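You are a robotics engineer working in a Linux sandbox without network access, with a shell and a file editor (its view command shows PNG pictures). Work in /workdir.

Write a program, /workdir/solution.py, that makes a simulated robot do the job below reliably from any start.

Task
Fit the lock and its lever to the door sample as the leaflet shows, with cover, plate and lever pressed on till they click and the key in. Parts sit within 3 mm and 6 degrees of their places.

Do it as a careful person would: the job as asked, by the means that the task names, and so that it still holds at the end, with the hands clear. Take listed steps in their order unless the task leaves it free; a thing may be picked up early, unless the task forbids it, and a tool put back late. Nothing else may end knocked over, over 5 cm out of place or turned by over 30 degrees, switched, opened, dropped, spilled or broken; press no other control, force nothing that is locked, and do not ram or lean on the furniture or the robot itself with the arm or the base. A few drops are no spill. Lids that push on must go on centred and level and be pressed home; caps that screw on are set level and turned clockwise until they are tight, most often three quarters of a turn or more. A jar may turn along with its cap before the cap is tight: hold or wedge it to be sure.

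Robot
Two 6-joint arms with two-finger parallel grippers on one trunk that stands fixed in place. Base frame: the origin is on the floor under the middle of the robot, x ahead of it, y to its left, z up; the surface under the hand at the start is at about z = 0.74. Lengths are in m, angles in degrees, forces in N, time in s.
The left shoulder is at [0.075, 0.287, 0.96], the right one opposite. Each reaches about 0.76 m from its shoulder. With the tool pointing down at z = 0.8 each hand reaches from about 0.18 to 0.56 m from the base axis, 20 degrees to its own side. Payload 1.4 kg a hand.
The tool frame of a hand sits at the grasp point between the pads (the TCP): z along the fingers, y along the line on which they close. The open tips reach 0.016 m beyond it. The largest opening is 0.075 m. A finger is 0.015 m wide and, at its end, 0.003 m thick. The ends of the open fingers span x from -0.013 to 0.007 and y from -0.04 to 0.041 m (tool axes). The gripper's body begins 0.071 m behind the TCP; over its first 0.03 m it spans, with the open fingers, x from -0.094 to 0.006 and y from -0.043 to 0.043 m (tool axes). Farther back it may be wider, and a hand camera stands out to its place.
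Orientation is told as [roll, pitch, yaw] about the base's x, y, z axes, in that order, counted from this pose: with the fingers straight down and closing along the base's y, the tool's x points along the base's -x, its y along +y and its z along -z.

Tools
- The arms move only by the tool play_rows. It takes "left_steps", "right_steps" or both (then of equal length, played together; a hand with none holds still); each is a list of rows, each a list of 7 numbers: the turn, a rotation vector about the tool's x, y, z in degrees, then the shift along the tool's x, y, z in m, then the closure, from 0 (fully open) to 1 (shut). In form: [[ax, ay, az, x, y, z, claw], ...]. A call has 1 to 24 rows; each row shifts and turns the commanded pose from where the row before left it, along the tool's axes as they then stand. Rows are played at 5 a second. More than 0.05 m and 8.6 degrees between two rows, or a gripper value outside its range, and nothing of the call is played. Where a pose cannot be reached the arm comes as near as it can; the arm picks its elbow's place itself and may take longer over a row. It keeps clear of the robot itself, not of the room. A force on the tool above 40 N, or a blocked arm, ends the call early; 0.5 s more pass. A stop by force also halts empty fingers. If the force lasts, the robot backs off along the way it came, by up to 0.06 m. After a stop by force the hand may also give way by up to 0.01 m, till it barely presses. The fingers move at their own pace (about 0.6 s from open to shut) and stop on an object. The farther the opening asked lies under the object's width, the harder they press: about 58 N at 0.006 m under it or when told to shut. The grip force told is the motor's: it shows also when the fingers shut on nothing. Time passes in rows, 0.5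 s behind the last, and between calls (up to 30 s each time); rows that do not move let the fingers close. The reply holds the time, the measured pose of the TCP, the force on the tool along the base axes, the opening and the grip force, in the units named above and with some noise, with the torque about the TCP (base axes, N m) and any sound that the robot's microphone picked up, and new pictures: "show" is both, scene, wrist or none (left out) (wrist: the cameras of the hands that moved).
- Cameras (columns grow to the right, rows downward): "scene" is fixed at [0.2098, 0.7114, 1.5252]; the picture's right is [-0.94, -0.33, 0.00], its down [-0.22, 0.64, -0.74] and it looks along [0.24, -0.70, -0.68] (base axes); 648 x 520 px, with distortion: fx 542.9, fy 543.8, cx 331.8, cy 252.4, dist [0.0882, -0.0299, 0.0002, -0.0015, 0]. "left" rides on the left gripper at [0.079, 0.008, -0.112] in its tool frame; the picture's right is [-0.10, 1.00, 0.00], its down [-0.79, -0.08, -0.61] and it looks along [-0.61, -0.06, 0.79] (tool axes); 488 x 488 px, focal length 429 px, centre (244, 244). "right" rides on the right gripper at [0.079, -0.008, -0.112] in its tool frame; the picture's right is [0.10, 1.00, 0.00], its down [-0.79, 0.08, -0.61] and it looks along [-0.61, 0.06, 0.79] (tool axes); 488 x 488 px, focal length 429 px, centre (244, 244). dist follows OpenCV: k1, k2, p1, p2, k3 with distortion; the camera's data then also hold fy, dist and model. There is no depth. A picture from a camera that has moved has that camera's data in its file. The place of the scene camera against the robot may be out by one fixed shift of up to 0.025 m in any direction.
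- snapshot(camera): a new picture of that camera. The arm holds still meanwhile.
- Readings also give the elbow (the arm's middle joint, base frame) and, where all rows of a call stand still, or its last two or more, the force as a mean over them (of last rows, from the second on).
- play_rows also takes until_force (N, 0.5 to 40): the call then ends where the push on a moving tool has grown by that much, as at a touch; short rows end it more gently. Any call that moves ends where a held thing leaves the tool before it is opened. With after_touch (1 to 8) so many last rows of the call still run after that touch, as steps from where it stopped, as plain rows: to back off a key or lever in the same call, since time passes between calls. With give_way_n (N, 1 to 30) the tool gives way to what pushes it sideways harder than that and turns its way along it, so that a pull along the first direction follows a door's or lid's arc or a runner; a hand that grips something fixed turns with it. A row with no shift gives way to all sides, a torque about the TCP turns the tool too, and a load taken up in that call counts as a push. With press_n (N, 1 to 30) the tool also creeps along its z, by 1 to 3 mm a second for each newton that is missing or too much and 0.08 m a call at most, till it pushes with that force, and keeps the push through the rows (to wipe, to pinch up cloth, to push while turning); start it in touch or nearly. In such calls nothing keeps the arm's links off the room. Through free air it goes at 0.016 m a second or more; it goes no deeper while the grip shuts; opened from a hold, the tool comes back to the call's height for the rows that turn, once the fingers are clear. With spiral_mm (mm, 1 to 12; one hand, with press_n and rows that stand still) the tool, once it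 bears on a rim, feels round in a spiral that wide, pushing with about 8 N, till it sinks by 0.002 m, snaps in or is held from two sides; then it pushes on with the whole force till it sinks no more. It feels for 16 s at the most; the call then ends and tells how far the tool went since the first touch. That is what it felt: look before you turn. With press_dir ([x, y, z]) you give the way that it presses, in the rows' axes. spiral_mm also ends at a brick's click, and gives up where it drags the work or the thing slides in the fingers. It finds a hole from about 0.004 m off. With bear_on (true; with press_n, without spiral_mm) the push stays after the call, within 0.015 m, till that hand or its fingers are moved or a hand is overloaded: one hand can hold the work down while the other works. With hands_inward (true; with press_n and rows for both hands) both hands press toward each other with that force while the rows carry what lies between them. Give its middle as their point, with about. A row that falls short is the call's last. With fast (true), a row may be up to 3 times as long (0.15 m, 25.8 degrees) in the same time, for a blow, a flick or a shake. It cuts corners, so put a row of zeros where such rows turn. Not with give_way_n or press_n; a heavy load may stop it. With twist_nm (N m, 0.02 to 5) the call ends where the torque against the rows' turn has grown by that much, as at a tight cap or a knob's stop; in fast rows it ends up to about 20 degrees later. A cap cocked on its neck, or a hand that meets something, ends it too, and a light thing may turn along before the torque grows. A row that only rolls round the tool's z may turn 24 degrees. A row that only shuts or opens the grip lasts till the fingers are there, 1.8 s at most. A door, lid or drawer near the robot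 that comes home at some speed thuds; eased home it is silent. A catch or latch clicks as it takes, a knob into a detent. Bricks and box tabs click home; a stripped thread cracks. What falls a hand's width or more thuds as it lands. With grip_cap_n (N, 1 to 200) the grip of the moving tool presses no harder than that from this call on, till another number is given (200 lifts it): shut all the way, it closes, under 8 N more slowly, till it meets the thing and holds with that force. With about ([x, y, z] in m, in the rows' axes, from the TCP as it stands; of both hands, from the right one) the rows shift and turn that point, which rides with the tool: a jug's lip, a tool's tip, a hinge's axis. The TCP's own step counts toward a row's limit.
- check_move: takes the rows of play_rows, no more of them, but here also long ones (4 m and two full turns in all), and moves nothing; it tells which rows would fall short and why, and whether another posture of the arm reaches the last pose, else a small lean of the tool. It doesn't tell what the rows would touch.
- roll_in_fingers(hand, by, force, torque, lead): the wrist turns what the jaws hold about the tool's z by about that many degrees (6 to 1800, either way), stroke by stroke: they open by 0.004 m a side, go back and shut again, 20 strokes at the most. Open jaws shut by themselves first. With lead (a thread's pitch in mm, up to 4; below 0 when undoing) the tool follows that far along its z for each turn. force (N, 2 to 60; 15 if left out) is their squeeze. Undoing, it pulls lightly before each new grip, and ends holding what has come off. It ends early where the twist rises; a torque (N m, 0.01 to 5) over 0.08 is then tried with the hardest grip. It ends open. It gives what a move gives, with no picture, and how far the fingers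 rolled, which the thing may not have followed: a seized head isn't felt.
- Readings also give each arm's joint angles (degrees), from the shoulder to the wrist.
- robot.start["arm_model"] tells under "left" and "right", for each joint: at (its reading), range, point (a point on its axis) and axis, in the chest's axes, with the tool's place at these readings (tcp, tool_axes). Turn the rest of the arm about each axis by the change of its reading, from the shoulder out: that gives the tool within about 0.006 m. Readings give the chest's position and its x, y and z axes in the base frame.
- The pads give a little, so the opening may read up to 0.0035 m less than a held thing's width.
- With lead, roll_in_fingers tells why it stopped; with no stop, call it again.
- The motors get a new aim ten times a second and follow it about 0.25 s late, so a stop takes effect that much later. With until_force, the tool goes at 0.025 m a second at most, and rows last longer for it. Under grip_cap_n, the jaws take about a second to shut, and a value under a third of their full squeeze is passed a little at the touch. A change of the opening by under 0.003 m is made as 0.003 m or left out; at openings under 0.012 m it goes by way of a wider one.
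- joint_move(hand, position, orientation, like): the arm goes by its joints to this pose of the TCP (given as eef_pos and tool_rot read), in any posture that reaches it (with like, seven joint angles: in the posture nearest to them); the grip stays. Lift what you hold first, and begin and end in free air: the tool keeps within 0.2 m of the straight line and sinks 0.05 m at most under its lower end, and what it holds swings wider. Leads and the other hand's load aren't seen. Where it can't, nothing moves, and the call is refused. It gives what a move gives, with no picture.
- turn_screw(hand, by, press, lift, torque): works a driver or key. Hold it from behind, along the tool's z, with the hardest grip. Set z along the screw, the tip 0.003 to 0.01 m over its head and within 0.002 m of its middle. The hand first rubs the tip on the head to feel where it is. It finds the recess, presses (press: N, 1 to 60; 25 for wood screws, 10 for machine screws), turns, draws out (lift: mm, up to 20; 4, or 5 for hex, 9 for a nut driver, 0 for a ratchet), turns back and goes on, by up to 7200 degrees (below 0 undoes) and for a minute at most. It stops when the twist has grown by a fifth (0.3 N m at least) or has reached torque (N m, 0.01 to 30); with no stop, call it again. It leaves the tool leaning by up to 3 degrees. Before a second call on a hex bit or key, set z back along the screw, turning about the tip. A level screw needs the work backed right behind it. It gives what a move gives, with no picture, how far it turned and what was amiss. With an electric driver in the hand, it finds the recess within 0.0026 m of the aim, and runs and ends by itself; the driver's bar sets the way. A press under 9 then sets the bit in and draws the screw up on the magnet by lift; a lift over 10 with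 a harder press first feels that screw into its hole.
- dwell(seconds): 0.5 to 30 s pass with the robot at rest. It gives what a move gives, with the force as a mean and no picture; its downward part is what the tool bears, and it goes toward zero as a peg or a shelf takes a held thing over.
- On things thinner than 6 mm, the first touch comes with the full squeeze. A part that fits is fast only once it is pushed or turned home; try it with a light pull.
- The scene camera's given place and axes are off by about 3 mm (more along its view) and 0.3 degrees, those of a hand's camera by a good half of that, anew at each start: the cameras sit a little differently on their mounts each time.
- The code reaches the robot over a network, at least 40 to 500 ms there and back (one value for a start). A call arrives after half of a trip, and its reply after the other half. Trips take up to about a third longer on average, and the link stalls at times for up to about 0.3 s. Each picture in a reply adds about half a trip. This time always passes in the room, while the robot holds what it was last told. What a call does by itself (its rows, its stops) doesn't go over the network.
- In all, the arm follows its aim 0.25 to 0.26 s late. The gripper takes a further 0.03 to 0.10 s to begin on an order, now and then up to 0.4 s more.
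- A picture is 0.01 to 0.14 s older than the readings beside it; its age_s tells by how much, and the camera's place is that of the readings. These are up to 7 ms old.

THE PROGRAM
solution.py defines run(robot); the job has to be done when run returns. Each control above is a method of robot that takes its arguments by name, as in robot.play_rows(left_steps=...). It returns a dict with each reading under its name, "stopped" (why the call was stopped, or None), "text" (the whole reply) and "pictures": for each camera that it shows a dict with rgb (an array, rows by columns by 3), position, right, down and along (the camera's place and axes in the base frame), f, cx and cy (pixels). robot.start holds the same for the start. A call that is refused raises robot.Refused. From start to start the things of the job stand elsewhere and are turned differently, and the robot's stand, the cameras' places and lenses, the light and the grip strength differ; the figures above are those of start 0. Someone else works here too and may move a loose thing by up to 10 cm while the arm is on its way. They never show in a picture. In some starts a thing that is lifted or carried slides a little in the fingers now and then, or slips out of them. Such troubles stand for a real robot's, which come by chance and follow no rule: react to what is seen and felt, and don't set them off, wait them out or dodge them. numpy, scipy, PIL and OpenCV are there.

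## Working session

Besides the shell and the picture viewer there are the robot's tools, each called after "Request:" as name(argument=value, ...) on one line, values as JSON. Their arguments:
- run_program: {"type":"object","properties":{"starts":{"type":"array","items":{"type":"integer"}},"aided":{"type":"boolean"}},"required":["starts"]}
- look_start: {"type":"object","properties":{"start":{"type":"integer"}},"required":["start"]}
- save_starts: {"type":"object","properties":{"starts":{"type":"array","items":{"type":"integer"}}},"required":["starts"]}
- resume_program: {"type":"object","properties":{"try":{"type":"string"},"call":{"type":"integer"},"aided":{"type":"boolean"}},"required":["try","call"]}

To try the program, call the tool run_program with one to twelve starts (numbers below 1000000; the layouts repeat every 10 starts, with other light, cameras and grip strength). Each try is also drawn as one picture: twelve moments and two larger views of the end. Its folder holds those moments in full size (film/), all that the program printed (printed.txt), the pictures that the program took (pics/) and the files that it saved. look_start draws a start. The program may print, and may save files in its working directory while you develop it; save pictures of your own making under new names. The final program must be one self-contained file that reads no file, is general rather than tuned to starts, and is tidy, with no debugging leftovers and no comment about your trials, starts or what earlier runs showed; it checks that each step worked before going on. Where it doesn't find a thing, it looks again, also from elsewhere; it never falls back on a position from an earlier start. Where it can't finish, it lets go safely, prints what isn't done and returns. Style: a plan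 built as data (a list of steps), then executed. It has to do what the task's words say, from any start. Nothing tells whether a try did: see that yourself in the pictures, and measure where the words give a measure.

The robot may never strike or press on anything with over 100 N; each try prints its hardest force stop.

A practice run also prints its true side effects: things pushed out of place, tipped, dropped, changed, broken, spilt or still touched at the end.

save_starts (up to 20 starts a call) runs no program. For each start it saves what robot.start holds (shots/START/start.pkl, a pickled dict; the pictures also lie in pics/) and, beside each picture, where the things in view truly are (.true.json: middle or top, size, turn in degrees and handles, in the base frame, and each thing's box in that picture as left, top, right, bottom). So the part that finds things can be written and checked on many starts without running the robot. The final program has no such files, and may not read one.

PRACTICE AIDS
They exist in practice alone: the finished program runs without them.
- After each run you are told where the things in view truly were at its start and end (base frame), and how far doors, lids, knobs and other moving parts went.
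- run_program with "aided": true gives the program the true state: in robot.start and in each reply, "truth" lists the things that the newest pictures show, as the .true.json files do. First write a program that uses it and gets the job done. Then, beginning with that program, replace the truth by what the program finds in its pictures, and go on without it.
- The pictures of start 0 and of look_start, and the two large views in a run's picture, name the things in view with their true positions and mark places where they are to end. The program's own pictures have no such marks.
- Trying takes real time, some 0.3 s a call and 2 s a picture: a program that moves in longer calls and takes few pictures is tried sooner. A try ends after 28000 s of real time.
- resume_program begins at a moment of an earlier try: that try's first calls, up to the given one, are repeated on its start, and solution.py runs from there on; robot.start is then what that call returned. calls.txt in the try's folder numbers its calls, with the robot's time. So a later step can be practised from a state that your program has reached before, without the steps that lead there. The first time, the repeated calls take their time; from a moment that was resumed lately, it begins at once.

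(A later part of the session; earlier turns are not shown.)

```bash
cd /workdir && cat src/k_job.py src/z_main.py
```

```text
# ---------------------------------------------------------------- the job

class Fitter:
    ATTEMPTS = 7

    def __init__(self, robot):
        self.eyes = Eyes(robot.start)
        self.arms = Arms(robot, self.eyes)
        self.lookout = Lookout(self.arms)
        self.planner = Planner(self.arms)
        self.belief = self.eyes.belief
        self.parts, self.strays = parts(), strays()
        self.grips, self.busy, self.missed = {}, None, set()

    def survey(self, *names):
        self.withdraw()
        self.lookout.survey(names)

    def withdraw(self):
        for hand in HANDS:
            self.arms.park(hand)

    def give_up(self, refused):
        """Lays down what is held and draws the hands back, as far as that can be done."""
        for step in (self.free_hands, self.withdraw):
            try:
                step()
            except (Setback, refused) as trouble:
                print("Also: %s." % trouble)

    def fit(self, name):
        """Fetches a part and fits it. After a setback the part is searched for, and the step is begun again."""
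        part, trouble = self.parts[name], None
        for _ in range(self.ATTEMPTS):
            try:
                if trouble:
                    self.recover(trouble)
                if self.belief.parent[name] != "door":
                    choice = self.fetch(part)
                    mark("held " + name, choice)
                    self.put_in(part, choice)
                return
            except Hopeless:
                raise
            except Setback as setback:
                note("TROUBLE", setback)
                trouble = setback
        raise trouble

    def fetch(self, part):
        """Gets a part into a hand that can fit it. If need be, it or things in its way are stood elsewhere first."""
        planner, self.busy = self.planner, part.name
        for _ in range(4):
            place = self.belief.place(part.name)
            others = [name for name in planner.loose() if name != part.name]
            choice, unhindered = planner.choose(part, place), planner.choose(part, place, others)
            if choice and choice.cost < unhindered.cost + 12:
                break
            avoid = planner.swept(part, unhindered) if unhindered else []
            name = min(others, key=lambda key: self.arms.room(avoid, planner.placed([key]), False)) if avoid else part.name
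            detour = name in planner.loose() and planner.detour(self.parts[name], avoid)
            if not detour:
                break
            self.stand_elsewhere(self.parts[name], detour)
            choice = None
        if choice:
            self.take(part, choice)
            return choice
        relay = planner.relay(part, planner.spare_pickings(part, self.strays[part.name]))
        if not relay:
            raise Hopeless("no hand can bring the %s to its place" % part.name)
        self.take(part, relay[0])
        return self.hand_over(part, relay[0].hand)

    def put_in(self, part, choice):
        if part.name == "lock":
            self.slide_lock_in(choice.hand)
            self.let_go(choice.hand, "door")
            self.push_lock_home(choice.hand, choice.grip)
        else:
            self.fit_from_above(part, choice.hand, choice.goal)
            self.let_go(choice.hand, "door")
            self.check_seat(part, choice)

    # -- after a setback

    def free_hands(self):
        """Draws empty hands back from their work, and lays down what a hand holds."""
        arms = self.arms
        for hand in HANDS:
            if not arms.held[hand] and not arms.parked(hand):
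                arms.draw_back(hand, 0.03)
                arms.rise(hand, 0.02)
        for hand, name in list(arms.held.items()):
            if name:
                arms.park(partner(hand))
                choice = self.planner.resting_place(self.parts[name], self.strays[name], hand, self.actual_grip(hand))
                if not choice:
                    raise Hopeless("there is no room to lay down the " + name)
                self.set_down(self.parts[name], choice)

    def homes(self, part):
        """The poses in the holes of other things into which a part may have fallen back."""
        found = [("door", part.seat @ flat(0, 0, 0, spin)) for spin in part.turns[:1] if not part.snap and part.name != "lock"]
        if part.name in ON_HOLDER:
            found.append(("holder", pose(np.array(ON_HOLDER[part.name][1]) * MM, turn(Y, ON_HOLDER[part.name][2]))))
        return found

    def recover(self, trouble):
        """Frees the hands and finds the part that they were busy with, which may have been set elsewhere or fallen."""
        name, lookout = self.busy, self.lookout
        self.free_hands()
        if isinstance(trouble, Moved):
            return
        if isinstance(trouble, Missing) and name not in self.missed | lookout.strayed:
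            self.missed.add(name)
            if self.belief.parent[name] == "holder":
                return lookout.find_again("holder") or lookout.survey(["holder"])
            if lookout.find_again(name):
                return
        lookout.hunt(name, self.strays[name], self.homes(self.parts[name]))
        mark("found " + name)

    # -- taking and letting go

    def settle(self, hand, aim, tolerance, point=0 * Z, tries=8):
        """Corrects the tool's pose till one of its points is within a tolerance along each of its axes."""
        for _ in range(tries):
            off = inv(aim) @ self.belief.place(hand)
            note("  settle", (carry(off, point) - point) / MM, np.degrees(rotvec(off)))
            if (np.abs(carry(off, point) - point) < tolerance).all() and np.abs(rotvec(off)).max() < np.radians(1.2):
                return True
            self.arms.glide(hand, aim, 0.006)
        return False

    def in_fingers(self, hand, shift_mm, turn_degrees):
        """The doubt about a held thing's pose after it may have slid between the pads."""
        slopes = adjoint(inv(self.belief.local[self.arms.held[hand]]) @ pose(0.008 * Z))
        return slopes @ spread(np.array([1, 0.2, 1]) * shift_mm, np.array([0.3, 1, 0.3]) * turn_degrees) @ slopes.T

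    def look_at_load(self, hand):
        """Looks how a thing sits in the fingers."""
        doubts = spread(0.5, 0.3), self.in_fingers(hand, 2.5, 3), self.in_fingers(hand, 6, 10)
        self.lookout.look(hand, self.arms.held[hand], doubts=doubts)

    def actual_grip(self, hand):
        """The hand's grip as the part now sits in it."""
        grip = copy(self.grips[hand])
        grip.tool = grip.shut = inv(self.belief.local[self.arms.held[hand]])
        return grip

    def grasp(self, part, choice):
        """Brings the fingers round a part by sight and shuts them."""
        arms, belief, name, hand, grip = self.arms, self.belief, part.name, choice.hand, choice.grip
        note("TAKE", name, hand, choice.cost, grip.tool[:3, 2] * 10, grip.width)

        def aim(back=0.0, far=0.0):
            tool = belief.place(name) @ shifted(grip.tool, -back * grip.way) @ pose(-far * Z)
            return arms.within_reach(hand, tool, 10 if back else 0)

        def watch():
            self.lookout.confirm(hand, name)
            distance, angle = apart(planned, belief.place(name))
            if distance > 0.02 or angle > 12:
                raise Moved("the %s has moved" % name)
        self.busy, planned = name, belief.place(name)
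        far = [view for view in ((0.04, 0.06), (0.05, 0.035), (0.065, 0)) if arms.admits(hand, aim(*view), also=arms.other_arm(hand))]
        for view in far[:1] + [(0.028, 0)]:
            arms.claw[hand] = 0.0 if view in far else max(0, 1 - grip.opening / arms.OPEN)
            arms.travel(hand, aim(*view))
            watch()
        arms.glide(hand, aim(0.016), 0.006)
        if grip.opening - grip.width < 0.01:
            self.settle(hand, aim(0.016), grip.tolerance)
            watch()
        arms.glide(hand, aim(0.005), 0.006)
        self.settle(hand, aim(), 1.5 * grip.tolerance)
        watch()
        self.settle(hand, aim(), grip.tolerance)
        arms.idle_bias[hand] = arms.bias[hand]
        if grip.touch:
            arms.glide(hand, aim(-0.001), rows=4, force=-1.5 * arms.up(), point=0.015 * Z)
        off = six_of(inv(grip.tool) @ belief.between(name, hand)[0]) * (1, 0, 1, 1, 1, 1)
        width = arms.fingers(hand, 0)[hand + "_gripper_width"]
        note("closed", width / MM, grip.width / MM, off)
        if not max(grip.width - 0.006, 0.4 * grip.width) < width < grip.width + 0.004:
            arms.fingers(hand, grip.opening)
            raise Missing("the fingers did not close on the %s" % name)
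        belief.put(name, hand, inv(grip.shut @ nudge(off)), spread(0.5, 0.8))
        self.eyes.shapes[name], self.grips[hand] = self.strays[name].shape, grip
        arms.held[hand], arms.width[hand] = name, width
        arms.weight[hand] = part.weight, carry(belief.local[name], part.middle)

    def take(self, part, choice):
        arms, belief, hand = self.arms, self.belief, choice.hand
        stands_in_holder = belief.parent[part.name] == "holder"
        on_seat = np.linalg.norm((belief.between("door", part.name)[0] - part.seat)[:2, 3]) < 0.008
        arms.park(partner(hand))
        self.grasp(part, choice)
        if stands_in_holder:
            self.pull_out(part, hand)
        else:
            lift = part.standoff if on_seat else part.lift
            arms.glide(hand, shifted(belief.place(hand), (lift + 0.008) * arms.up()), 0.006)
        self.check_hold(part, hand)

    def check_hold(self, part, hand):
        """Feels and looks how a part sits in the fingers that now bear it alone."""
        self.arms.weigh(hand, self.arms.weight[hand][1])
        self.belief.loosen(part.name, self.in_fingers(hand, 1.8, 2.5))
        self.look_at_load(hand)
        note("in hand", six_of(inv(self.grips[hand].tool) @ self.belief.between(part.name, hand)[0]), self.arms.weight[hand][0])

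    def hand_over(self, part, giver):
        """Passes a part to the other hand, which takes it so that it can be fitted. Gives that hand's choice."""
        arms, taker = self.arms, partner(giver)
        for _ in range(3):
            relay = self.planner.relay(part, [Choice(0, giver, self.actual_grip(giver))])
            if not relay:
                break
            arms.travel(giver, relay[0].goal @ relay[0].grip.tool)
            self.look_at_load(giver)
            if apart(relay[0].grip.tool, self.actual_grip(giver).tool)[1] < 4:
                self.grasp(part, relay[1])
                arms.glide(taker, self.belief.place(taker), rows=3, free=False)
                self.let_go(giver, taker)
                arms.draw_back(giver, 0.06)
                arms.park(giver)
                self.check_hold(part, taker)
                return relay[1]
        raise Setback("the %s cannot be passed to the other hand" % part.name)

    def pull_out(self, part, hand):
        """Draws a part upright out of the holder, rocking it a little. If the holder comes along, it goes back."""
        arms, belief = self.arms, self.belief
        held, weight = belief.local[part.name], arms.weight[hand]
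        place = belief.between("holder", part.name)[0]
        upright = belief.place("holder") @ flat(*place[:3, 3], yaw_of(place))
        for tilt in (0 * Z, -Y, Y, X, -X):
            heights = np.r_[0, 0, np.linspace(0, part.lift + 0.008, 12), part.lift + 0.008]
            rocking = [0.7 * np.array([np.cos(2 * k), np.sin(2 * k), 0]) * (2 < k < 11) + tilt for k in range(len(heights))]
            arms.trace(hand, [upright @ pose(height * Z) @ about(part.tip / MM, rot(np.radians(lean))) @ inv(held)
                              for height, lean in zip(heights, rocking)])
            excess = arms.weigh(hand, weight[1]) - part.weight
            note("excess", excess)
            if excess < 1 or excess < 2.2 and self.eyes.see(arms.picture(hand), "holder"):
                return
            arms.glide(hand, upright @ inv(held), 0.004, free=False)
            arms.weight[hand] = weight
            arms.glide(hand, upright @ inv(held), rows=4, free=False)
        raise Setback("the %s sticks in the holder" % part.name)

    def let_go(self, hand, parent):
        """Leaves what a hand holds to a parent: eases the arm, opens the fingers and draws them back."""
        arms, belief, grip = self.arms, self.belief, self.grips[hand]
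        way = belief.place(arms.held[hand])[:3, :3] @ grip.way
        arms.release(hand, parent)
        arms.glide(hand, belief.place(hand), rows=4, free=False)
        arms.fingers(hand, grip.opening)
        arms.reach(hand, arms.within_reach(hand, shifted(belief.place(hand), -0.032 * way)), 0.006)

    def set_down(self, part, choice):
        arms, belief, hand, name = self.arms, self.belief, choice.hand, part.name

        def aim(height):
            return belief.place("table") @ shifted(choice.goal, height * Z) @ inv(belief.local[name])
        arms.travel(hand, aim(0.02))
        self.look_at_load(hand)
        self.settle(hand, aim(0.008), 0.002)
        arms.glide(hand, aim(-0.002), 0.002, force=-(2 + part.weight) * Z, point=carry(belief.local[name], part.middle))
        self.let_go(hand, "table")

    def stand_elsewhere(self, part, choice):
        self.take(part, choice)
        self.set_down(part, choice)
        place = self.belief.local[part.name]
        resting = flat(*place[:2, 3], 0, yaw_of(place)) @ self.eyes.kinds[part.name].resting
        self.belief.put(part.name, "table", resting, spread((3, 3, 0.4), (0.1, 0.1, 3)))
        self.lookout.confirm(choice.hand, part.name)

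    # -- the lock

    def lock_tool(self, hand, depth, inset=0.0, rise=0.0, yaw=0.0, pitch=0.0):
        """The tool's pose that puts the lock's leading corner so many millimetres into the mortise."""
        place = shifted(self.parts["lock"].seat, np.array([depth - LOCK_DEPTH, inset, rise]) * MM)
        askew = about(LEADING_CORNER, turn(Z, yaw) @ turn(Y, pitch))
        return self.belief.place("door") @ place @ askew @ inv(self.belief.local["lock"])

    def lock_corner(self):
        """Depth, inset and rise of the lock's leading corner in millimetres."""
        off = inv(self.parts["lock"].seat) @ self.belief.between("door", "lock")[0]
        corner = carry(off, LEADING_CORNER * MM) / MM - LEADING_CORNER + LOCK_DEPTH * X
        note("  corner", corner, np.degrees(rotvec(off)))
        return corner

    def catch_mortise(self, hand, offset):
        """Sets the lock's leading corner on the door's edge and slides it up or down till it drops in."""
        arms = self.arms
        corner = carry(self.belief.local["lock"], LEADING_CORNER * MM)
        arms.glide(hand, self.lock_tool(hand, 1.5, 5, offset, 3, 3), 0.003, free=False)
        depth, _, rise = self.lock_corner()
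        way, strength = -np.sign(rise - offset), 0.0
        for _ in range(12):
            force = np.array([2, 0, way * strength])
            arms.glide(hand, self.lock_tool(hand, depth + 1, 5, offset, 3, 3), force=force, point=corner)
            depth, _, rise = self.lock_corner()
            if depth > 3.5:
                return True
            way, strength = (-way, 0.3) if way * (rise - offset) > 1.5 else (way, strength + 0.4)
        return False

    def slide_lock_in(self, hand):
        """Leads the lock into the mortise, corner first, as far as the fingers can follow."""
        arms = self.arms
        corner, rear = carry(self.belief.local["lock"], np.array([LEADING_CORNER, (24.7, -30, 0)]) * MM)
        arms.travel(hand, self.lock_tool(hand, -12, 5, 25, 3, 3))
        for offset in (0, 0, -1.5, 1.5, 0, -3, 3):
            for back in (-12, -8):
                self.belief.loosen("lock", spread(0.3, 0.5))
                self.look_at_load(hand)
                arms.glide(hand, self.lock_tool(hand, back, 5, offset, 3, 3), 0.006)
            if not self.catch_mortise(hand, offset):
                continue
            depth = min(self.lock_corner()[0], 6)
            arms.glide(hand, self.lock_tool(hand, depth, -1, 0, 3, 1), rows=4, force=np.array([1.5, -1.5, 0]), point=corner)
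            arms.glide(hand, self.lock_tool(hand, 14, -1, 0, 1.5), 0.002, force=np.array([2, -1, 0]), point=corner)
            for push in np.arange(2, 7, 0.5):
                depth = self.lock_corner()[0]
                if depth > 48:
                    return
                arms.glide(hand, self.lock_tool(hand, min(depth + 15, 50)), 0.003, force=push * X, point=rear)
            arms.glide(hand, self.lock_tool(hand, -8), 0.004, force=-X, point=rear)
        raise Setback("the lock does not go into the mortise")

    def push_lock_home(self, hand, grip):
        """Pushes the forend into its recess with the shut fingers."""
        arms, belief, seat = self.arms, self.belief, self.parts["lock"].seat
        tip = np.array([1, 0, 16]) * MM

        def aim(out, y):
            place = carry(seat, np.array([-55 - out, y, 0]) * MM) - grip.tool[:3, :3] @ tip
            return belief.place("door") @ pose(place, grip.tool[:3, :3])
        arms.fingers(hand, 0.002)
        for y in (-30, -45, -12, -30):
            belief.loosen("lock", spread((2, 0.5, 0.5), 0.3))
            self.lookout.look(hand, "lock")
            out = LOCK_DEPTH - self.lock_corner()[0]
            self.settle(hand, aim(out + 6, y), 0.002)
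            arms.glide(hand, aim(out - 2, y), 0.004, free=False)
            arms.glide(hand, aim(0, y), 0.003, force=2.5 * X, point=tip)
            note("  tip", (inv(aim(0, y)) @ belief.place(hand))[:3, 3] / MM)
            arms.glide(hand, aim(0, y), rows=5, force=9 * X, point=tip)
            arms.glide(hand, belief.place(hand), rows=4, force=X, point=tip)
            short = (aim(0, y) - belief.place(hand))[0, 3]
            note("  short", short / MM)
            arms.glide(hand, aim(30, y), 0.006)
            belief.put("lock", "door", shifted(seat, -max(short, 0) * X), spread((2, 0.5, 0.4), 0.2))
            self.lookout.look(hand, "lock")
            if short < 0.002 and self.lock_corner()[0] > LOCK_DEPTH - 3.5:
                belief.put("lock", "door", seat, spread(0.3, 0.1))
                return
        raise Hopeless("the lock does not go home")

    # -- the parts that go in from above

    def over_seat(self, part, seat, height, twist=0.0):
        """The tool's pose that holds a part at a height over its seat."""
        place = shifted(seat, height * Z) @ about(part.tip / MM, turn(Z, twist))
        return self.belief.place("door") @ place @ inv(self.belief.local[part.name])

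    def off_seat(self, part, seat):
        """How far the part's tip is from its place, along the door's axes."""
        place = self.belief.between("door", part.name)[0]
        off = carry(place, part.tip) - carry(seat, part.tip)
        note("  off", off / MM, np.degrees(rotvec(place @ inv(seat))))
        return off

    def hover(self, part, hand, seat):
        """Brings a part just over where it goes in, by sight."""
        for height in (part.standoff + 0.004, part.standoff, part.catches[0] + 0.004):
            self.look_at_load(hand)
            aim = self.over_seat(part, seat @ part.entry, height)
            self.settle(hand, aim, 0.0015, carry(self.belief.local[part.name], part.tip), 3)

    def hook_on(self, part, hand, seat):
        """Sets a tilted part on, draws its low end against what it goes over, and levels it."""
        tip, height = carry(self.belief.local[part.name], part.tip), part.catches[0] - 0.0015
        for entry, force in ((part.entry, (0, 0, -1.2)), (part.entry, (0, -2.9, -1.5)), (np.eye(4), (0, -2, -2))):
            self.arms.glide(hand, self.over_seat(part, seat @ entry, height - 0.001), 0.003, 4, force=np.array(force), point=tip)
            height = self.off_seat(part, seat)[2]
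        return height < part.catches[0] - 0.0025

    def feel_in(self, part, hand, seat, play):
        """Lowers a part with a light push. Where it catches, it is nudged and twisted about till it sinks."""
        arms = self.arms
        tip = carry(self.belief.local[part.name], part.tip)
        if not part.askew:
            arms.glide(hand, self.over_seat(part, seat, part.catches[0] - 0.0025), 0.002, free=False)
        elif not self.hook_on(part, hand, seat):
            return False
        lowest, stalls, strength = part.catches[0], 0, 0.0
        while stalls < 14:
            *aside, height = self.off_seat(part, seat)
            if np.hypot(*aside) > 0.007 or height < -0.006:
                return False
            if height < part.snap + 0.0015:
                return True
            if height < lowest - 0.002:
                lowest, stalls, strength = height, 0, 0.0
                goal = max([height - 0.015, -0.002] + [catch - 0.002 for catch in part.catches if catch < height - 0.001])
                arms.glide(hand, self.over_seat(part, seat, goal), 0.003, 3, force=-0.6 * Z, point=tip)
                continue
            stalls += 1
            strength = np.clip(strength + (0.35 if np.hypot(*aside) < 0.002 else -0.2), 0, 2.5)
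            nudge_way = unit(np.array([np.cos(2.4 * stalls), np.sin(2.4 * stalls)]) - np.divide(aside, 0.0012))
            twist = part.twists * play * min((stalls - 1) / 9, 1) * np.sin(1.9 * stalls)
            force = np.r_[strength * nudge_way, -1.3 - 0.1 * stalls]
            arms.glide(hand, self.over_seat(part, seat, height - 0.001, twist), 0.003, 4, force=force, point=tip)
        return False

    def press(self, part, hand, seat):
        """Bears on a held part. One that has to click gets ever harder shoves till it does."""
        arms, point, clicks = self.arms, self.belief.local[part.name][:3, 3], self.arms.clicks
        for force in (12, 16, 20, 24, 28, 32, 35) if part.snap else (0,):
            aim = self.over_seat(part, seat, self.off_seat(part, seat)[2] - 0.001)
            arms.glide(hand, aim, rows=4, force=-(8 if part.snap else 3) * arms.up(), point=point)
            if force:
                arms.shove(hand, (8 - force) * arms.up())
                note("  shove", force)
            if arms.clicks > clicks:
                return True
        return not part.snap

    def fit_from_above(self, part, hand, seat):
        arms = self.arms
        arms.travel(hand, self.over_seat(part, seat @ part.entry, part.standoff + 0.012))
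        for *aside, play in ((0, 0, 3.5), (0, 0, 6), (-1.2, 0, 9), (1.2, 0, 9), (0, 1.2, 12), (0, -1.2, 12)):
            clicks, aim = arms.clicks, shifted(seat, np.r_[aside, 0] * MM)
            self.hover(part, hand, aim)
            if self.feel_in(part, hand, aim, play) and (part.snap and arms.clicks > clicks or self.press(part, hand, seat)):
                return
            note("AGAIN")
            arms.glide(hand, self.belief.place(hand), rows=4, free=False)
            rise = part.standoff + 0.008 - self.off_seat(part, seat)[2]
            arms.glide(hand, shifted(self.belief.place(hand), rise * arms.up()), 0.004, free=False)
            arms.glide(hand, self.over_seat(part, seat @ part.entry, part.standoff + 0.008), 0.004)
            self.belief.loosen(part.name, self.in_fingers(hand, 1.5, 2))
        raise Setback("the %s does not go in" % part.name)

    def check_seat(self, part, choice):
        """Looks whether a part that was let go sits in its place."""
        self.belief.put(part.name, "door", choice.goal, spread((0.4, 0.4, 1.5), (0.5, 0.5, 2)))
        seen = self.lookout.look(choice.hand, part.name, doubts=(spread(0.5, 0.3), spread((0.5, 0.5, 5), 1)))
        if not seen or self.off_seat(part, choice.goal)[2] > 0.003:
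            raise Setback("the %s does not sit in its place" % part.name)


def mark(*what):
    pass


# ---------------------------------------------------------------- the plan

PLAN = [
    ("survey", "holder", "lock", "cylinder", "plate", "cover"),
    ("fit", "lock"),
    ("fit", "cylinder"),
    ("fit", "spindle"),
    ("fit", "rose"),
    ("fit", "cover"),
    ("fit", "plate"),
    ("fit", "lever"),
    ("fit", "key"),
    ("withdraw",),
]


def run(robot):
    fitter = Fitter(robot)
    for number, (action, *things) in enumerate(PLAN):
        try:
            getattr(fitter, action)(*things)
        except (Setback, robot.Refused) as trouble:
            print("Stopped: %s." % trouble)
            print("Not done: %s." % "; ".join(" ".join(step) for step in PLAN[number:]))
            fitter.give_up(robot.Refused)
            return
    print("The lock and its lever are fitted and the key is in.")
```

```bash
cd /workdir && cat src/g_arms.py src/h_parts.py
```

```text
# ---------------------------------------------------------------- moving

class Setback(Exception):
    """A step did not go as it should."""


class Missing(Setback):
    """A thing is not where it was believed to be."""


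class Moved(Setback):
    """A thing was found away from where it was believed to be."""


class Hopeless(Setback):
    """Beginning the step again would not help."""


def downward(azimuth, lean):
    """Tool axes with level closing: straight down, leaned forward by some degrees, turned to an azimuth."""
    return turn(Z, azimuth) @ turn(Y, -lean) @ np.diag([-1.0, 1, -1])


def eased(count):
    """Shares of a way for rows that start and stop gently."""
    t = np.arange(1, count + 1) / count
    return t - 0.6 * np.sin(2 * np.pi * t) / (2 * np.pi)


class Arms:
    """Moves the hands to true poses along ways that are clear of all that is known.

    The joints are springs with friction. So an arm's aim leads its joints by what its load and
    the wanted push bend them, by a learnt bias and by the play that friction leaves.
    """

    OPEN = 0.075
    HOME = (0.19, 20, 0.28, 3)
    PLAY = np.array([0.35, 0.65, 0.55, 0.6, 0.6, 0.45])
    TRAIL = np.array([0.2, 0.3, 0.12, 0.2, 0.28, 0.2])

    def __init__(self, robot, eyes):
        self.robot, self.eyes, self.belief = robot, eyes, eyes.belief
        self.chains = self.belief.chains
        self.claw = {hand: 0.0 for hand in HANDS}
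        self.held = {hand: None for hand in HANDS}
        self.width = {hand: 0.0 for hand in HANDS}
        self.clicks = 0
        self.weight = {hand: (0.0, 0 * Z) for hand in HANDS}
        self.bias = {hand: np.zeros(6) for hand in HANDS}
        self.idle_bias, self.trail = dict(self.bias), dict(self.bias)
        self.push = {hand: 0 * Z for hand in HANDS}
        self.point = dict(self.push)
        self.aim = {hand: self.belief.q[hand].copy() for hand in HANDS}
        self.absorb(robot.start)

    def absorb(self, reply):
        self.reply = reply
        for hand in HANDS:
            self.belief.moved(hand, read_pose(reply, hand), self.trail[hand])
            self.belief.give[hand] = self.aim[hand] - self.belief.q[hand] - self.bias[hand]
            self.eyes.opening[hand] = reply[hand + "_gripper_width"]
        return reply

    def listen(self, reply):
        heard = " ".join(line for line in reply["text"].splitlines() if line.startswith("heard"))
        self.clicks += "snap" in heard or "click" in heard

    def send(self, hand, rows, **options):
        """Plays rows and makes sure that what was held is still there."""
        reply = self.absorb(self.robot.play_rows(**{hand + "_steps": rows}, **options))
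        self.listen(reply)
        if reply["stopped"] or "out of reach" in reply["text"]:
            self.aim[hand], self.push[hand] = self.steady(hand, self.belief.q[hand]), 0 * Z
            self.idle_bias[hand] = None
            self.absorb(reply)
        for holder, name in self.held.items():
            if name and ("left the tool" in (reply["stopped"] or "") or self.eyes.opening[holder] < 0.4 * self.width[holder]):
                self.release(holder, "table")
                raise Setback("the %s slipped out of the fingers" % name)
        return reply

    def release(self, hand, parent):
        """Takes note that the hand no longer bears what it held."""
        self.belief.hang(self.held[hand], parent)
        self.held[hand], self.width[hand] = None, 0.0
        self.weight[hand] = 0.0, 0 * Z
        if self.idle_bias[hand] is not None:
            self.bias[hand] = self.idle_bias[hand]

    def picture(self, hand):
        reply = self.robot.snapshot(camera=hand)
        self.listen(reply)
        return self.eyes.open_picture(hand, reply["pictures"][hand])

    def as_read(self, hand, q):
        """What the joints will read in free air when they truly stand so."""
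        weight, middle = self.weight[hand]
        q = q - self.belief.offsets(hand, q)
        return q + FLEX * self.bending(hand, q, weight * Z, middle) if weight else q

    def margin(self, hand, tool):
        chain = self.chains[hand]
        return chain.margin(chain.joints(tool) - np.degrees(self.belief.errors[hand][:6]))

    def within_reach(self, hand, tool, most=10):
        """The pose leaned about its TCP as little as it takes to keep off the joints' limits."""
        across = np.cross(Z, unit((tool[:3, 3] - self.chains[hand].base) * (1, 1, 0)))
        leaned = [pose(tool[:3, 3], turn(across, lean) @ tool[:3, :3]) for lean in sorted(range(-most, most + 1), key=abs)]
        return next((option for option in leaned if self.margin(hand, option) > 4), tool)

    def bending(self, hand, q, force, point, torque=0 * Z):
        """The degrees by which the joints give when the tool bears with a force at one of its points."""
        tool, points, lines = self.chains[hand].links(q + np.degrees(self.belief.errors[hand][:6]))
        return np.degrees((np.cross(lines, carry(tool, point) - points) @ force + lines @ torque) / STIFFNESS)

    def steady(self, hand, q):
        """The aim that holds the arm at these joints in free air."""
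        weight, middle = self.weight[hand]
        return q + self.bias[hand] + self.bending(hand, q, weight * Z, middle)

    def weigh(self, hand, middle):
        """Learns the weight of what the hand carries from how far the arm sags."""
        q = self.belief.q[hand]
        per_newton = self.bending(hand, q, Z, middle) / self.PLAY
        if self.idle_bias[hand] is not None:
            sag = (self.aim[hand] - q - self.idle_bias[hand]) / self.PLAY
            self.weight[hand] = per_newton @ sag / (per_newton @ per_newton), middle
            self.bias[hand] = self.idle_bias[hand]
        return self.weight[hand][0]

    def lag(self, hand):
        return self.aim[hand] - self.steady(hand, self.belief.q[hand])

    def play(self, hand, aims, free=True):
        """Plays rows through these aims. In free air, what friction can't explain goes into the bias."""
        chain, rows, reached = self.chains[hand], [], []
        for aim in aims:
            before = reached[-1] if reached else self.aim[hand]
            aim = np.clip(aim, chain.limits[:, 0] + 1, chain.limits[:, 1] - 1)
            count = 1 + int(max(np.divide(apart(chain.tool(before), chain.tool(aim)), (0.04, 7))))
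            for a, b in zip(np.linspace(before, aim, count + 1), np.linspace(before, aim, count + 1)[1:]):
                step = six_of(inv(chain.tool(a)) @ chain.tool(b))
                rows.append([*np.degrees(step[3:]).tolist(), *step[:3].tolist(), self.claw[hand]])
                reached.append(b)
        for first in range(0, len(rows), 24):
            self.aim[hand] = reached[first:first + 24][-1]
            reply = self.send(hand, rows[first:first + 24])
            if reply["stopped"] or "out of reach" in reply["text"]:
                return reply
        if free:
            lag = self.lag(hand) - self.trail[hand]
            self.bias[hand] = self.bias[hand] + lag - 0.45 * np.clip(lag, -self.PLAY, self.PLAY)
        return reply

    def follow(self, hand, path, force=0 * Z, point=0 * Z, free=True):
        """Leads the joints along a path of readings, while a point of the tool comes to bear with a force."""
        aims, before = [], self.belief.q[hand]
        lag = self.trail[hand]
        for q, push in zip(path, np.linspace(self.push[hand], force, len(path) + 1)[1:]):
            lag = np.clip(lag + 1.5 * (q - before), -self.TRAIL, self.TRAIL)
            aims.append(self.steady(hand, q) + lag + (1 + FLEX) * self.bending(hand, q, push, point if force.any() else self.point[hand]))
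            before = q
        self.trail[hand], self.push[hand], self.point[hand] = lag, force, point
        return self.play(hand, aims, free and not force.any())

    def shove(self, hand, force):
        """Adds a force to the push for a moment."""
        harder = self.aim[hand] + (1 + FLEX) * self.bending(hand, self.belief.q[hand], force, self.point[hand])
        return self.play(hand, [harder, harder, self.aim[hand]], free=False)

    def fingers(self, hand, opening):
        self.claw[hand] = float(np.clip(1 - opening / self.OPEN, 0, 1))
        return self.play(hand, [self.aim[hand]] * 3, free=False)

    def trace(self, hand, poses, **options):
        """Goes through these poses, a row for each."""
        chain = self.chains[hand]
        path = [self.as_read(hand, chain.joints(tool)) for tool in poses]
        if min(map(chain.margin, path)) < min(chain.margin(self.belief.q[hand]), 0) - 1.5:
            raise Setback("the %s hand cannot reach where it is needed" % hand)
        return self.follow(hand, path, **options)

    def glide(self, hand, tool, pace=0.012, rows=2, **options):
        """Goes in a straight line, by about `pace` a row."""
        start = self.belief.place(hand)
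        distance, angle = apart(start, tool)
        spin = rotvec(inv(start) @ tool)
        shares = eased(rows + int(max(distance / pace, angle / 3.5)))
        poses = [shifted(start @ pose(axes=rot(t * spin)), t * (tool - start)[:3, 3]) for t in shares]
        return self.trace(hand, poses, **options)

    def reach(self, hand, tool, pace=0.012):
        """Glides through free air till the tool is about there."""
        for _ in range(4):
            distance, angle = apart(self.belief.place(hand), tool)
            if distance < 0.006 and angle < 2:
                return
            self.glide(hand, tool, pace)

    # -- room

    def bodies(self, hand, q, opening, load):
        """The shapes of an arm, and of a load given as (shape, pose in the tool), where these joints put them."""
        tool, points, lines = self.chains[hand].links(q)
        back = unit(points[2] - points[3])
        found = [(hand_shape(opening), tool),
                 (forearm_shape(), pose(points[3], np.c_[np.cross(lines[3], back), lines[3], back]))]
        return found + ([(load[0], tool @ load[1])] if load else [])

    def load(self, hand):
        name = self.held[hand]
        return name and (self.eyes.shapes[name], self.belief.local[name])

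    def obstacles(self, hand, without=()):
        names = [name for name in self.eyes.shapes if name not in (*without, *self.held.values())]
        return [(self.eyes.shapes[name], self.belief.place(name)) for name in names]

    def other_arm(self, hand):
        other = partner(hand)
        return self.bodies(other, self.belief.joints(other), self.eyes.opening[other], self.load(other))

    def room(self, bodies, obstacles, table=True, limit=0.03):
        """The least room between these bodies and the obstacles, up to a limit."""
        least = limit
        for shape, place in bodies:
            if table:
                least = min(least, carry(inv(self.belief.place("table")) @ place, shape.cloud)[:, 2].min())
            least = min([least] + [gap(shape, place, *obstacle, limit) for obstacle in obstacles])
        return least

    def admits(self, hand, tool, room=0.01, also=()):
        """Whether the open hand reaches a pose and has this much room there."""
        bodies = self.bodies(hand, self.chains[hand].joints(tool), self.OPEN, self.load(hand))
        return self.margin(hand, tool) > 3 and self.room(bodies, [*self.obstacles(hand), *also], limit=room) >= room

    def up(self):
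        return self.belief.place("table")[:3, 2]

    def raised(self, hand, q, degrees):
        """Joints that swing the arm up from the shoulder and keep the tool's pitch as far as they can."""
        return q + (0, -degrees, 0, min(degrees, max(self.chains[hand].limits[3, 1] - 6 - q[3], 0)), 0, 0)

    def route(self, hand, goal):
        """Joint waypoints to a goal; the way is lifted as much as it takes to be clear."""
        start = self.belief.joints(hand)
        obstacles = self.obstacles(hand) + self.other_arm(hand)
        opening = max(self.eyes.opening[hand], self.OPEN * (1 - self.claw[hand]))

        def room(q):
            return self.room(self.bodies(hand, q, opening, self.load(hand)), obstacles)
        ends = [(q, min(room(q), 0.025) - 0.003) for q in (start, goal)]
        best = (-np.inf, None)
        for first, last in ((0, 0), (3, 3), (6, 6), (9, 9), (12, 12), (18, 6), (6, 18), (20, 20), (30, 30), (42, 42)):
            way = [start, self.raised(hand, start, first), self.raised(hand, goal, last), goal]
            worst = np.inf
            for a, b in zip(way, way[1:]):
                for q in np.linspace(a, b, 2 + int(np.abs((b - a) * (1, 1, 0.7, 0.5, 0.4, 0.4)).max() / 3))[1:]:
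                    needed = min([0.022] + [near + 0.0015 * np.abs(q - end).max() for end, near in ends])
                    worst = min(worst, room(q) - needed) if worst > best[0] else worst
            if worst > best[0]:
                best = worst, way
            if worst >= 0:
                break
        if best[0] < -0.014:
            raise Setback("no clear way for the %s hand" % hand)
        return best[1]

    def travel(self, hand, tool):
        """Goes through free air by the joints. After a stop it backs off upward and sets out once more."""
        chain = self.chains[hand]
        for _ in range(2):
            way = [self.as_read(hand, q) for q in self.route(hand, chain.joints(tool))]
            fine = np.vstack([np.linspace(a, b, 40) for a, b in zip(way, way[1:])])
            poses = [chain.tool(q) for q in fine]
            costs = np.cumsum([0] + [max(np.divide(apart(a, b), (0.028, 4.8))) + 1e-9 for a, b in zip(poses, poses[1:])])
            marks = eased(2 + int(costs[-1])) * costs[-1]
            path = list(np.array([np.interp(marks, costs, column) for column in fine.T]).T)
            stopped = self.follow(hand, path + path[-1:])["stopped"]
            if not stopped:
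                return self.reach(hand, tool)
            self.rise(hand, 0.04)
        raise Setback("the %s hand was stopped on its way: %s" % (hand, stopped))

    def rise(self, hand, height):
        self.reach(hand, self.within_reach(hand, shifted(self.belief.place(hand), height * Z), 20), 0.006)

    def draw_back(self, hand, length):
        self.reach(hand, self.within_reach(hand, self.belief.place(hand) @ pose(-length * Z)), 0.008)

    def polar(self, hand, radius, azimuth, height, lean):
        """A tool pose by its distance from the arm's base and its azimuth, counted outward."""
        azimuth *= 1 if hand == "left" else -1
        place = self.chains[hand].base * (1, 1, 0) + turn(Z, azimuth) @ (radius, 0, TABLE + height)
        return pose(place, downward(azimuth, lean))

    def parked(self, hand):
        return apart(self.belief.place(hand), self.polar(hand, *self.HOME))[0] < 0.03

    def park(self, hand):
        if not self.parked(hand):
            self.travel(hand, self.polar(hand, *self.HOME))


# ---------------------------------------------------------------- the parts, their seats and their grips

class Grip:
    """A way to hold a part: the tool's pose in the part's frame, before the fingers shut and after.

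    The fingers come along `way`, opened by `slack` more than the width. To get hold of a thin
    part, their tips first have to `touch` what it lies on.
    """

    def __init__(self, tool, width, slack, cost, way, tolerance=(1.3, 1.3, 1.2), shut=None, touch=False):
        self.tool, self.shut = tool, tool if shut is None else shut
        self.width, self.opening = width * MM, (width + slack) * MM
        self.cost, self.way, self.tolerance, self.touch = cost, way, np.array(tolerance) * MM, touch


def grips_from_above(point, width, azimuths, cost=0.0, slack=14):
    """Grips with level closing that bring the fingertips' lowest corner down to a point."""
    found = []
    for azimuth in azimuths:
        for lean in range(-15, 60, 5):
            axes = downward(azimuth, lean)
            corner = min(((7, 0, 16), (-5, 0, 15)), key=lambda tip: (axes @ tip)[2])
            place = np.add(point, turn(Z, azimuth) @ X * -2 * np.sign(lean + 5)) - axes @ corner
            found.append(Grip(pose(place * MM, axes), width, slack, cost + 0.12 * abs(lean - 5), -Z))
    return found


def lock_grips():
    """Grips from the front: one pad under the forend, the other over it with its tip on the case."""
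    found = []
    for dip in range(14, 23, 2):
        along, _, up = turn(Y, dip).T
        for y in (-30, -17, -4):
            lower, upper = np.array([-55, y, -9.8]), np.array([-52, y, 9.8])
            tip = lower + along * (13.5 + (upper - lower) @ along)
            width = max((upper - lower) @ up, (7 - tip[2]) / up[2] - 0.5)
            for swing in range(-28, 29, 4):
                for side in (-1, 1):
                    axes = turn(Y, dip) @ turn(Z, swing) @ np.c_[side * Y, side * Z, X]
                    tool = pose((tip + up * width / 2 - axes @ (1, 0, 15.5)) * MM, axes)
                    cost = 0.35 * (dip - 14) ** 2 + 0.1 * abs(swing) + 0.15 * (y + 30)
                    shut = about((lower + upper) / 2, turn(Y, 13.5 - dip)) @ tool
                    found.append(Grip(tool, width, 20, cost, along, (3, 2.5, 1.0), shut))
    return found


class Part:
    """How a part is taken and fitted. Lengths are given in millimetres, the seat in the door's frame.

    The part is lifted by `lift` to get free and starts `standoff` before its seat. Its `tip` may
    catch at the distances `catches`, and over the last `snap` it has to be pressed. A part with
    an `entry` pose goes in askew at first.
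    """

    def __init__(self, name, seat, grips, lift, standoff, tip=(0, 0, 0), catches=(), snap=0, turns=(0,), twists=True,
                 way=-Z, weight=0.3, middle=(0, 0, 0), entry=None):
        self.name, self.grips, self.turns, self.twists = name, grips, turns, twists
        self.seat, self.way, self.weight = pose(np.array(seat) * MM), way, weight
        self.askew, self.entry = entry is not None, np.eye(4) if entry is None else entry
        self.lift, self.standoff, self.snap = lift * MM, standoff * MM, snap * MM
        self.tip, self.middle, self.catches = np.array(tip) * MM, np.array(middle) * MM, np.array(catches) * MM


LEADING_CORNER = np.array([24.7, -112.3, 0])
LOCK_DEPTH = 76.6


def parts():
    all_round = range(0, 360, 15)
    return {part.name: part for part in [
        Part("lock", (0, 0, -19.8), lock_grips(), 30, 85, way=X, weight=4.4, middle=(-18, -30, 0),
             entry=about(LEADING_CORNER, turn(Z, 3) @ turn(Y, 3))),
        Part("cylinder", (0, -72, 13.3),
             grips_from_above((0, -3, -10.5), 17, (90, 270)) + grips_from_above((0, -8, -10.5), 33, (0, 180), 3)
             + grips_from_above((0, -1, -10.5), 17, (80, 100, 260, 280), 6),
             15, 60, (0, -6, -68), (54.7, 41.9), weight=2.3, middle=(0, -6, -34)),
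        Part("spindle", (0, 0, 37), grips_from_above((0, 0, -18), 8, range(0, 360, 90)),
             32, 60, (0, 0, -92), (55, 42.2), turns=range(0, 360, 90), middle=(0, 0, -46)),
        Part("rose", (0, 0, 7.7), grips_from_above((0, 0, -6), 50, all_round, slack=20),
             18, 52, (0, 0, -7.8), (38, 10), turns=(0, 180)),
        Part("cover", (0, 0, 9), grips_from_above((0, 0, -7), 54, all_round, slack=20),
             12, 43, (0, 0, -5), (30, 7.7), 4, turns=all_round, twists=False),
        Part("plate", (0, -80.1, 8.9), grips_from_above((0, 0, -7), 54, all_round, slack=20),
             12, 21, (0, 8.1, -8.9), (13.3,), 4,
             entry=pose(2.5 * MM * Y) @ about((0, 8.1, -8.9), turn(X, -12))),
        Part("lever", (0, 0, 9), grips_from_above((0, 0, 28), 19, (0, 180)),
             32, 35, (0, 0, 0), (28.5,), 8, weight=1.5, middle=(45, 0, 45)),
        Part("key", (0, -72, 43.3),
             grips_from_above((0, 0, -16), 5.7, (90, 270)) + grips_from_above((0, 0, -16), 24.9, (0, 180), 3),
             32, 33, (0, 0, -56), (26,)),
    ]}


ON_HOLDER = {"spindle": (spindle_shape, (-40, 75, 67), 0), "rose": (rose_shape, (30, 60, 7.7), 0),
             "lever": (lever_shape, (19.7, -60, 0), 2.2), "key": (key_shape, (-40, -60, 30), 0)}
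```

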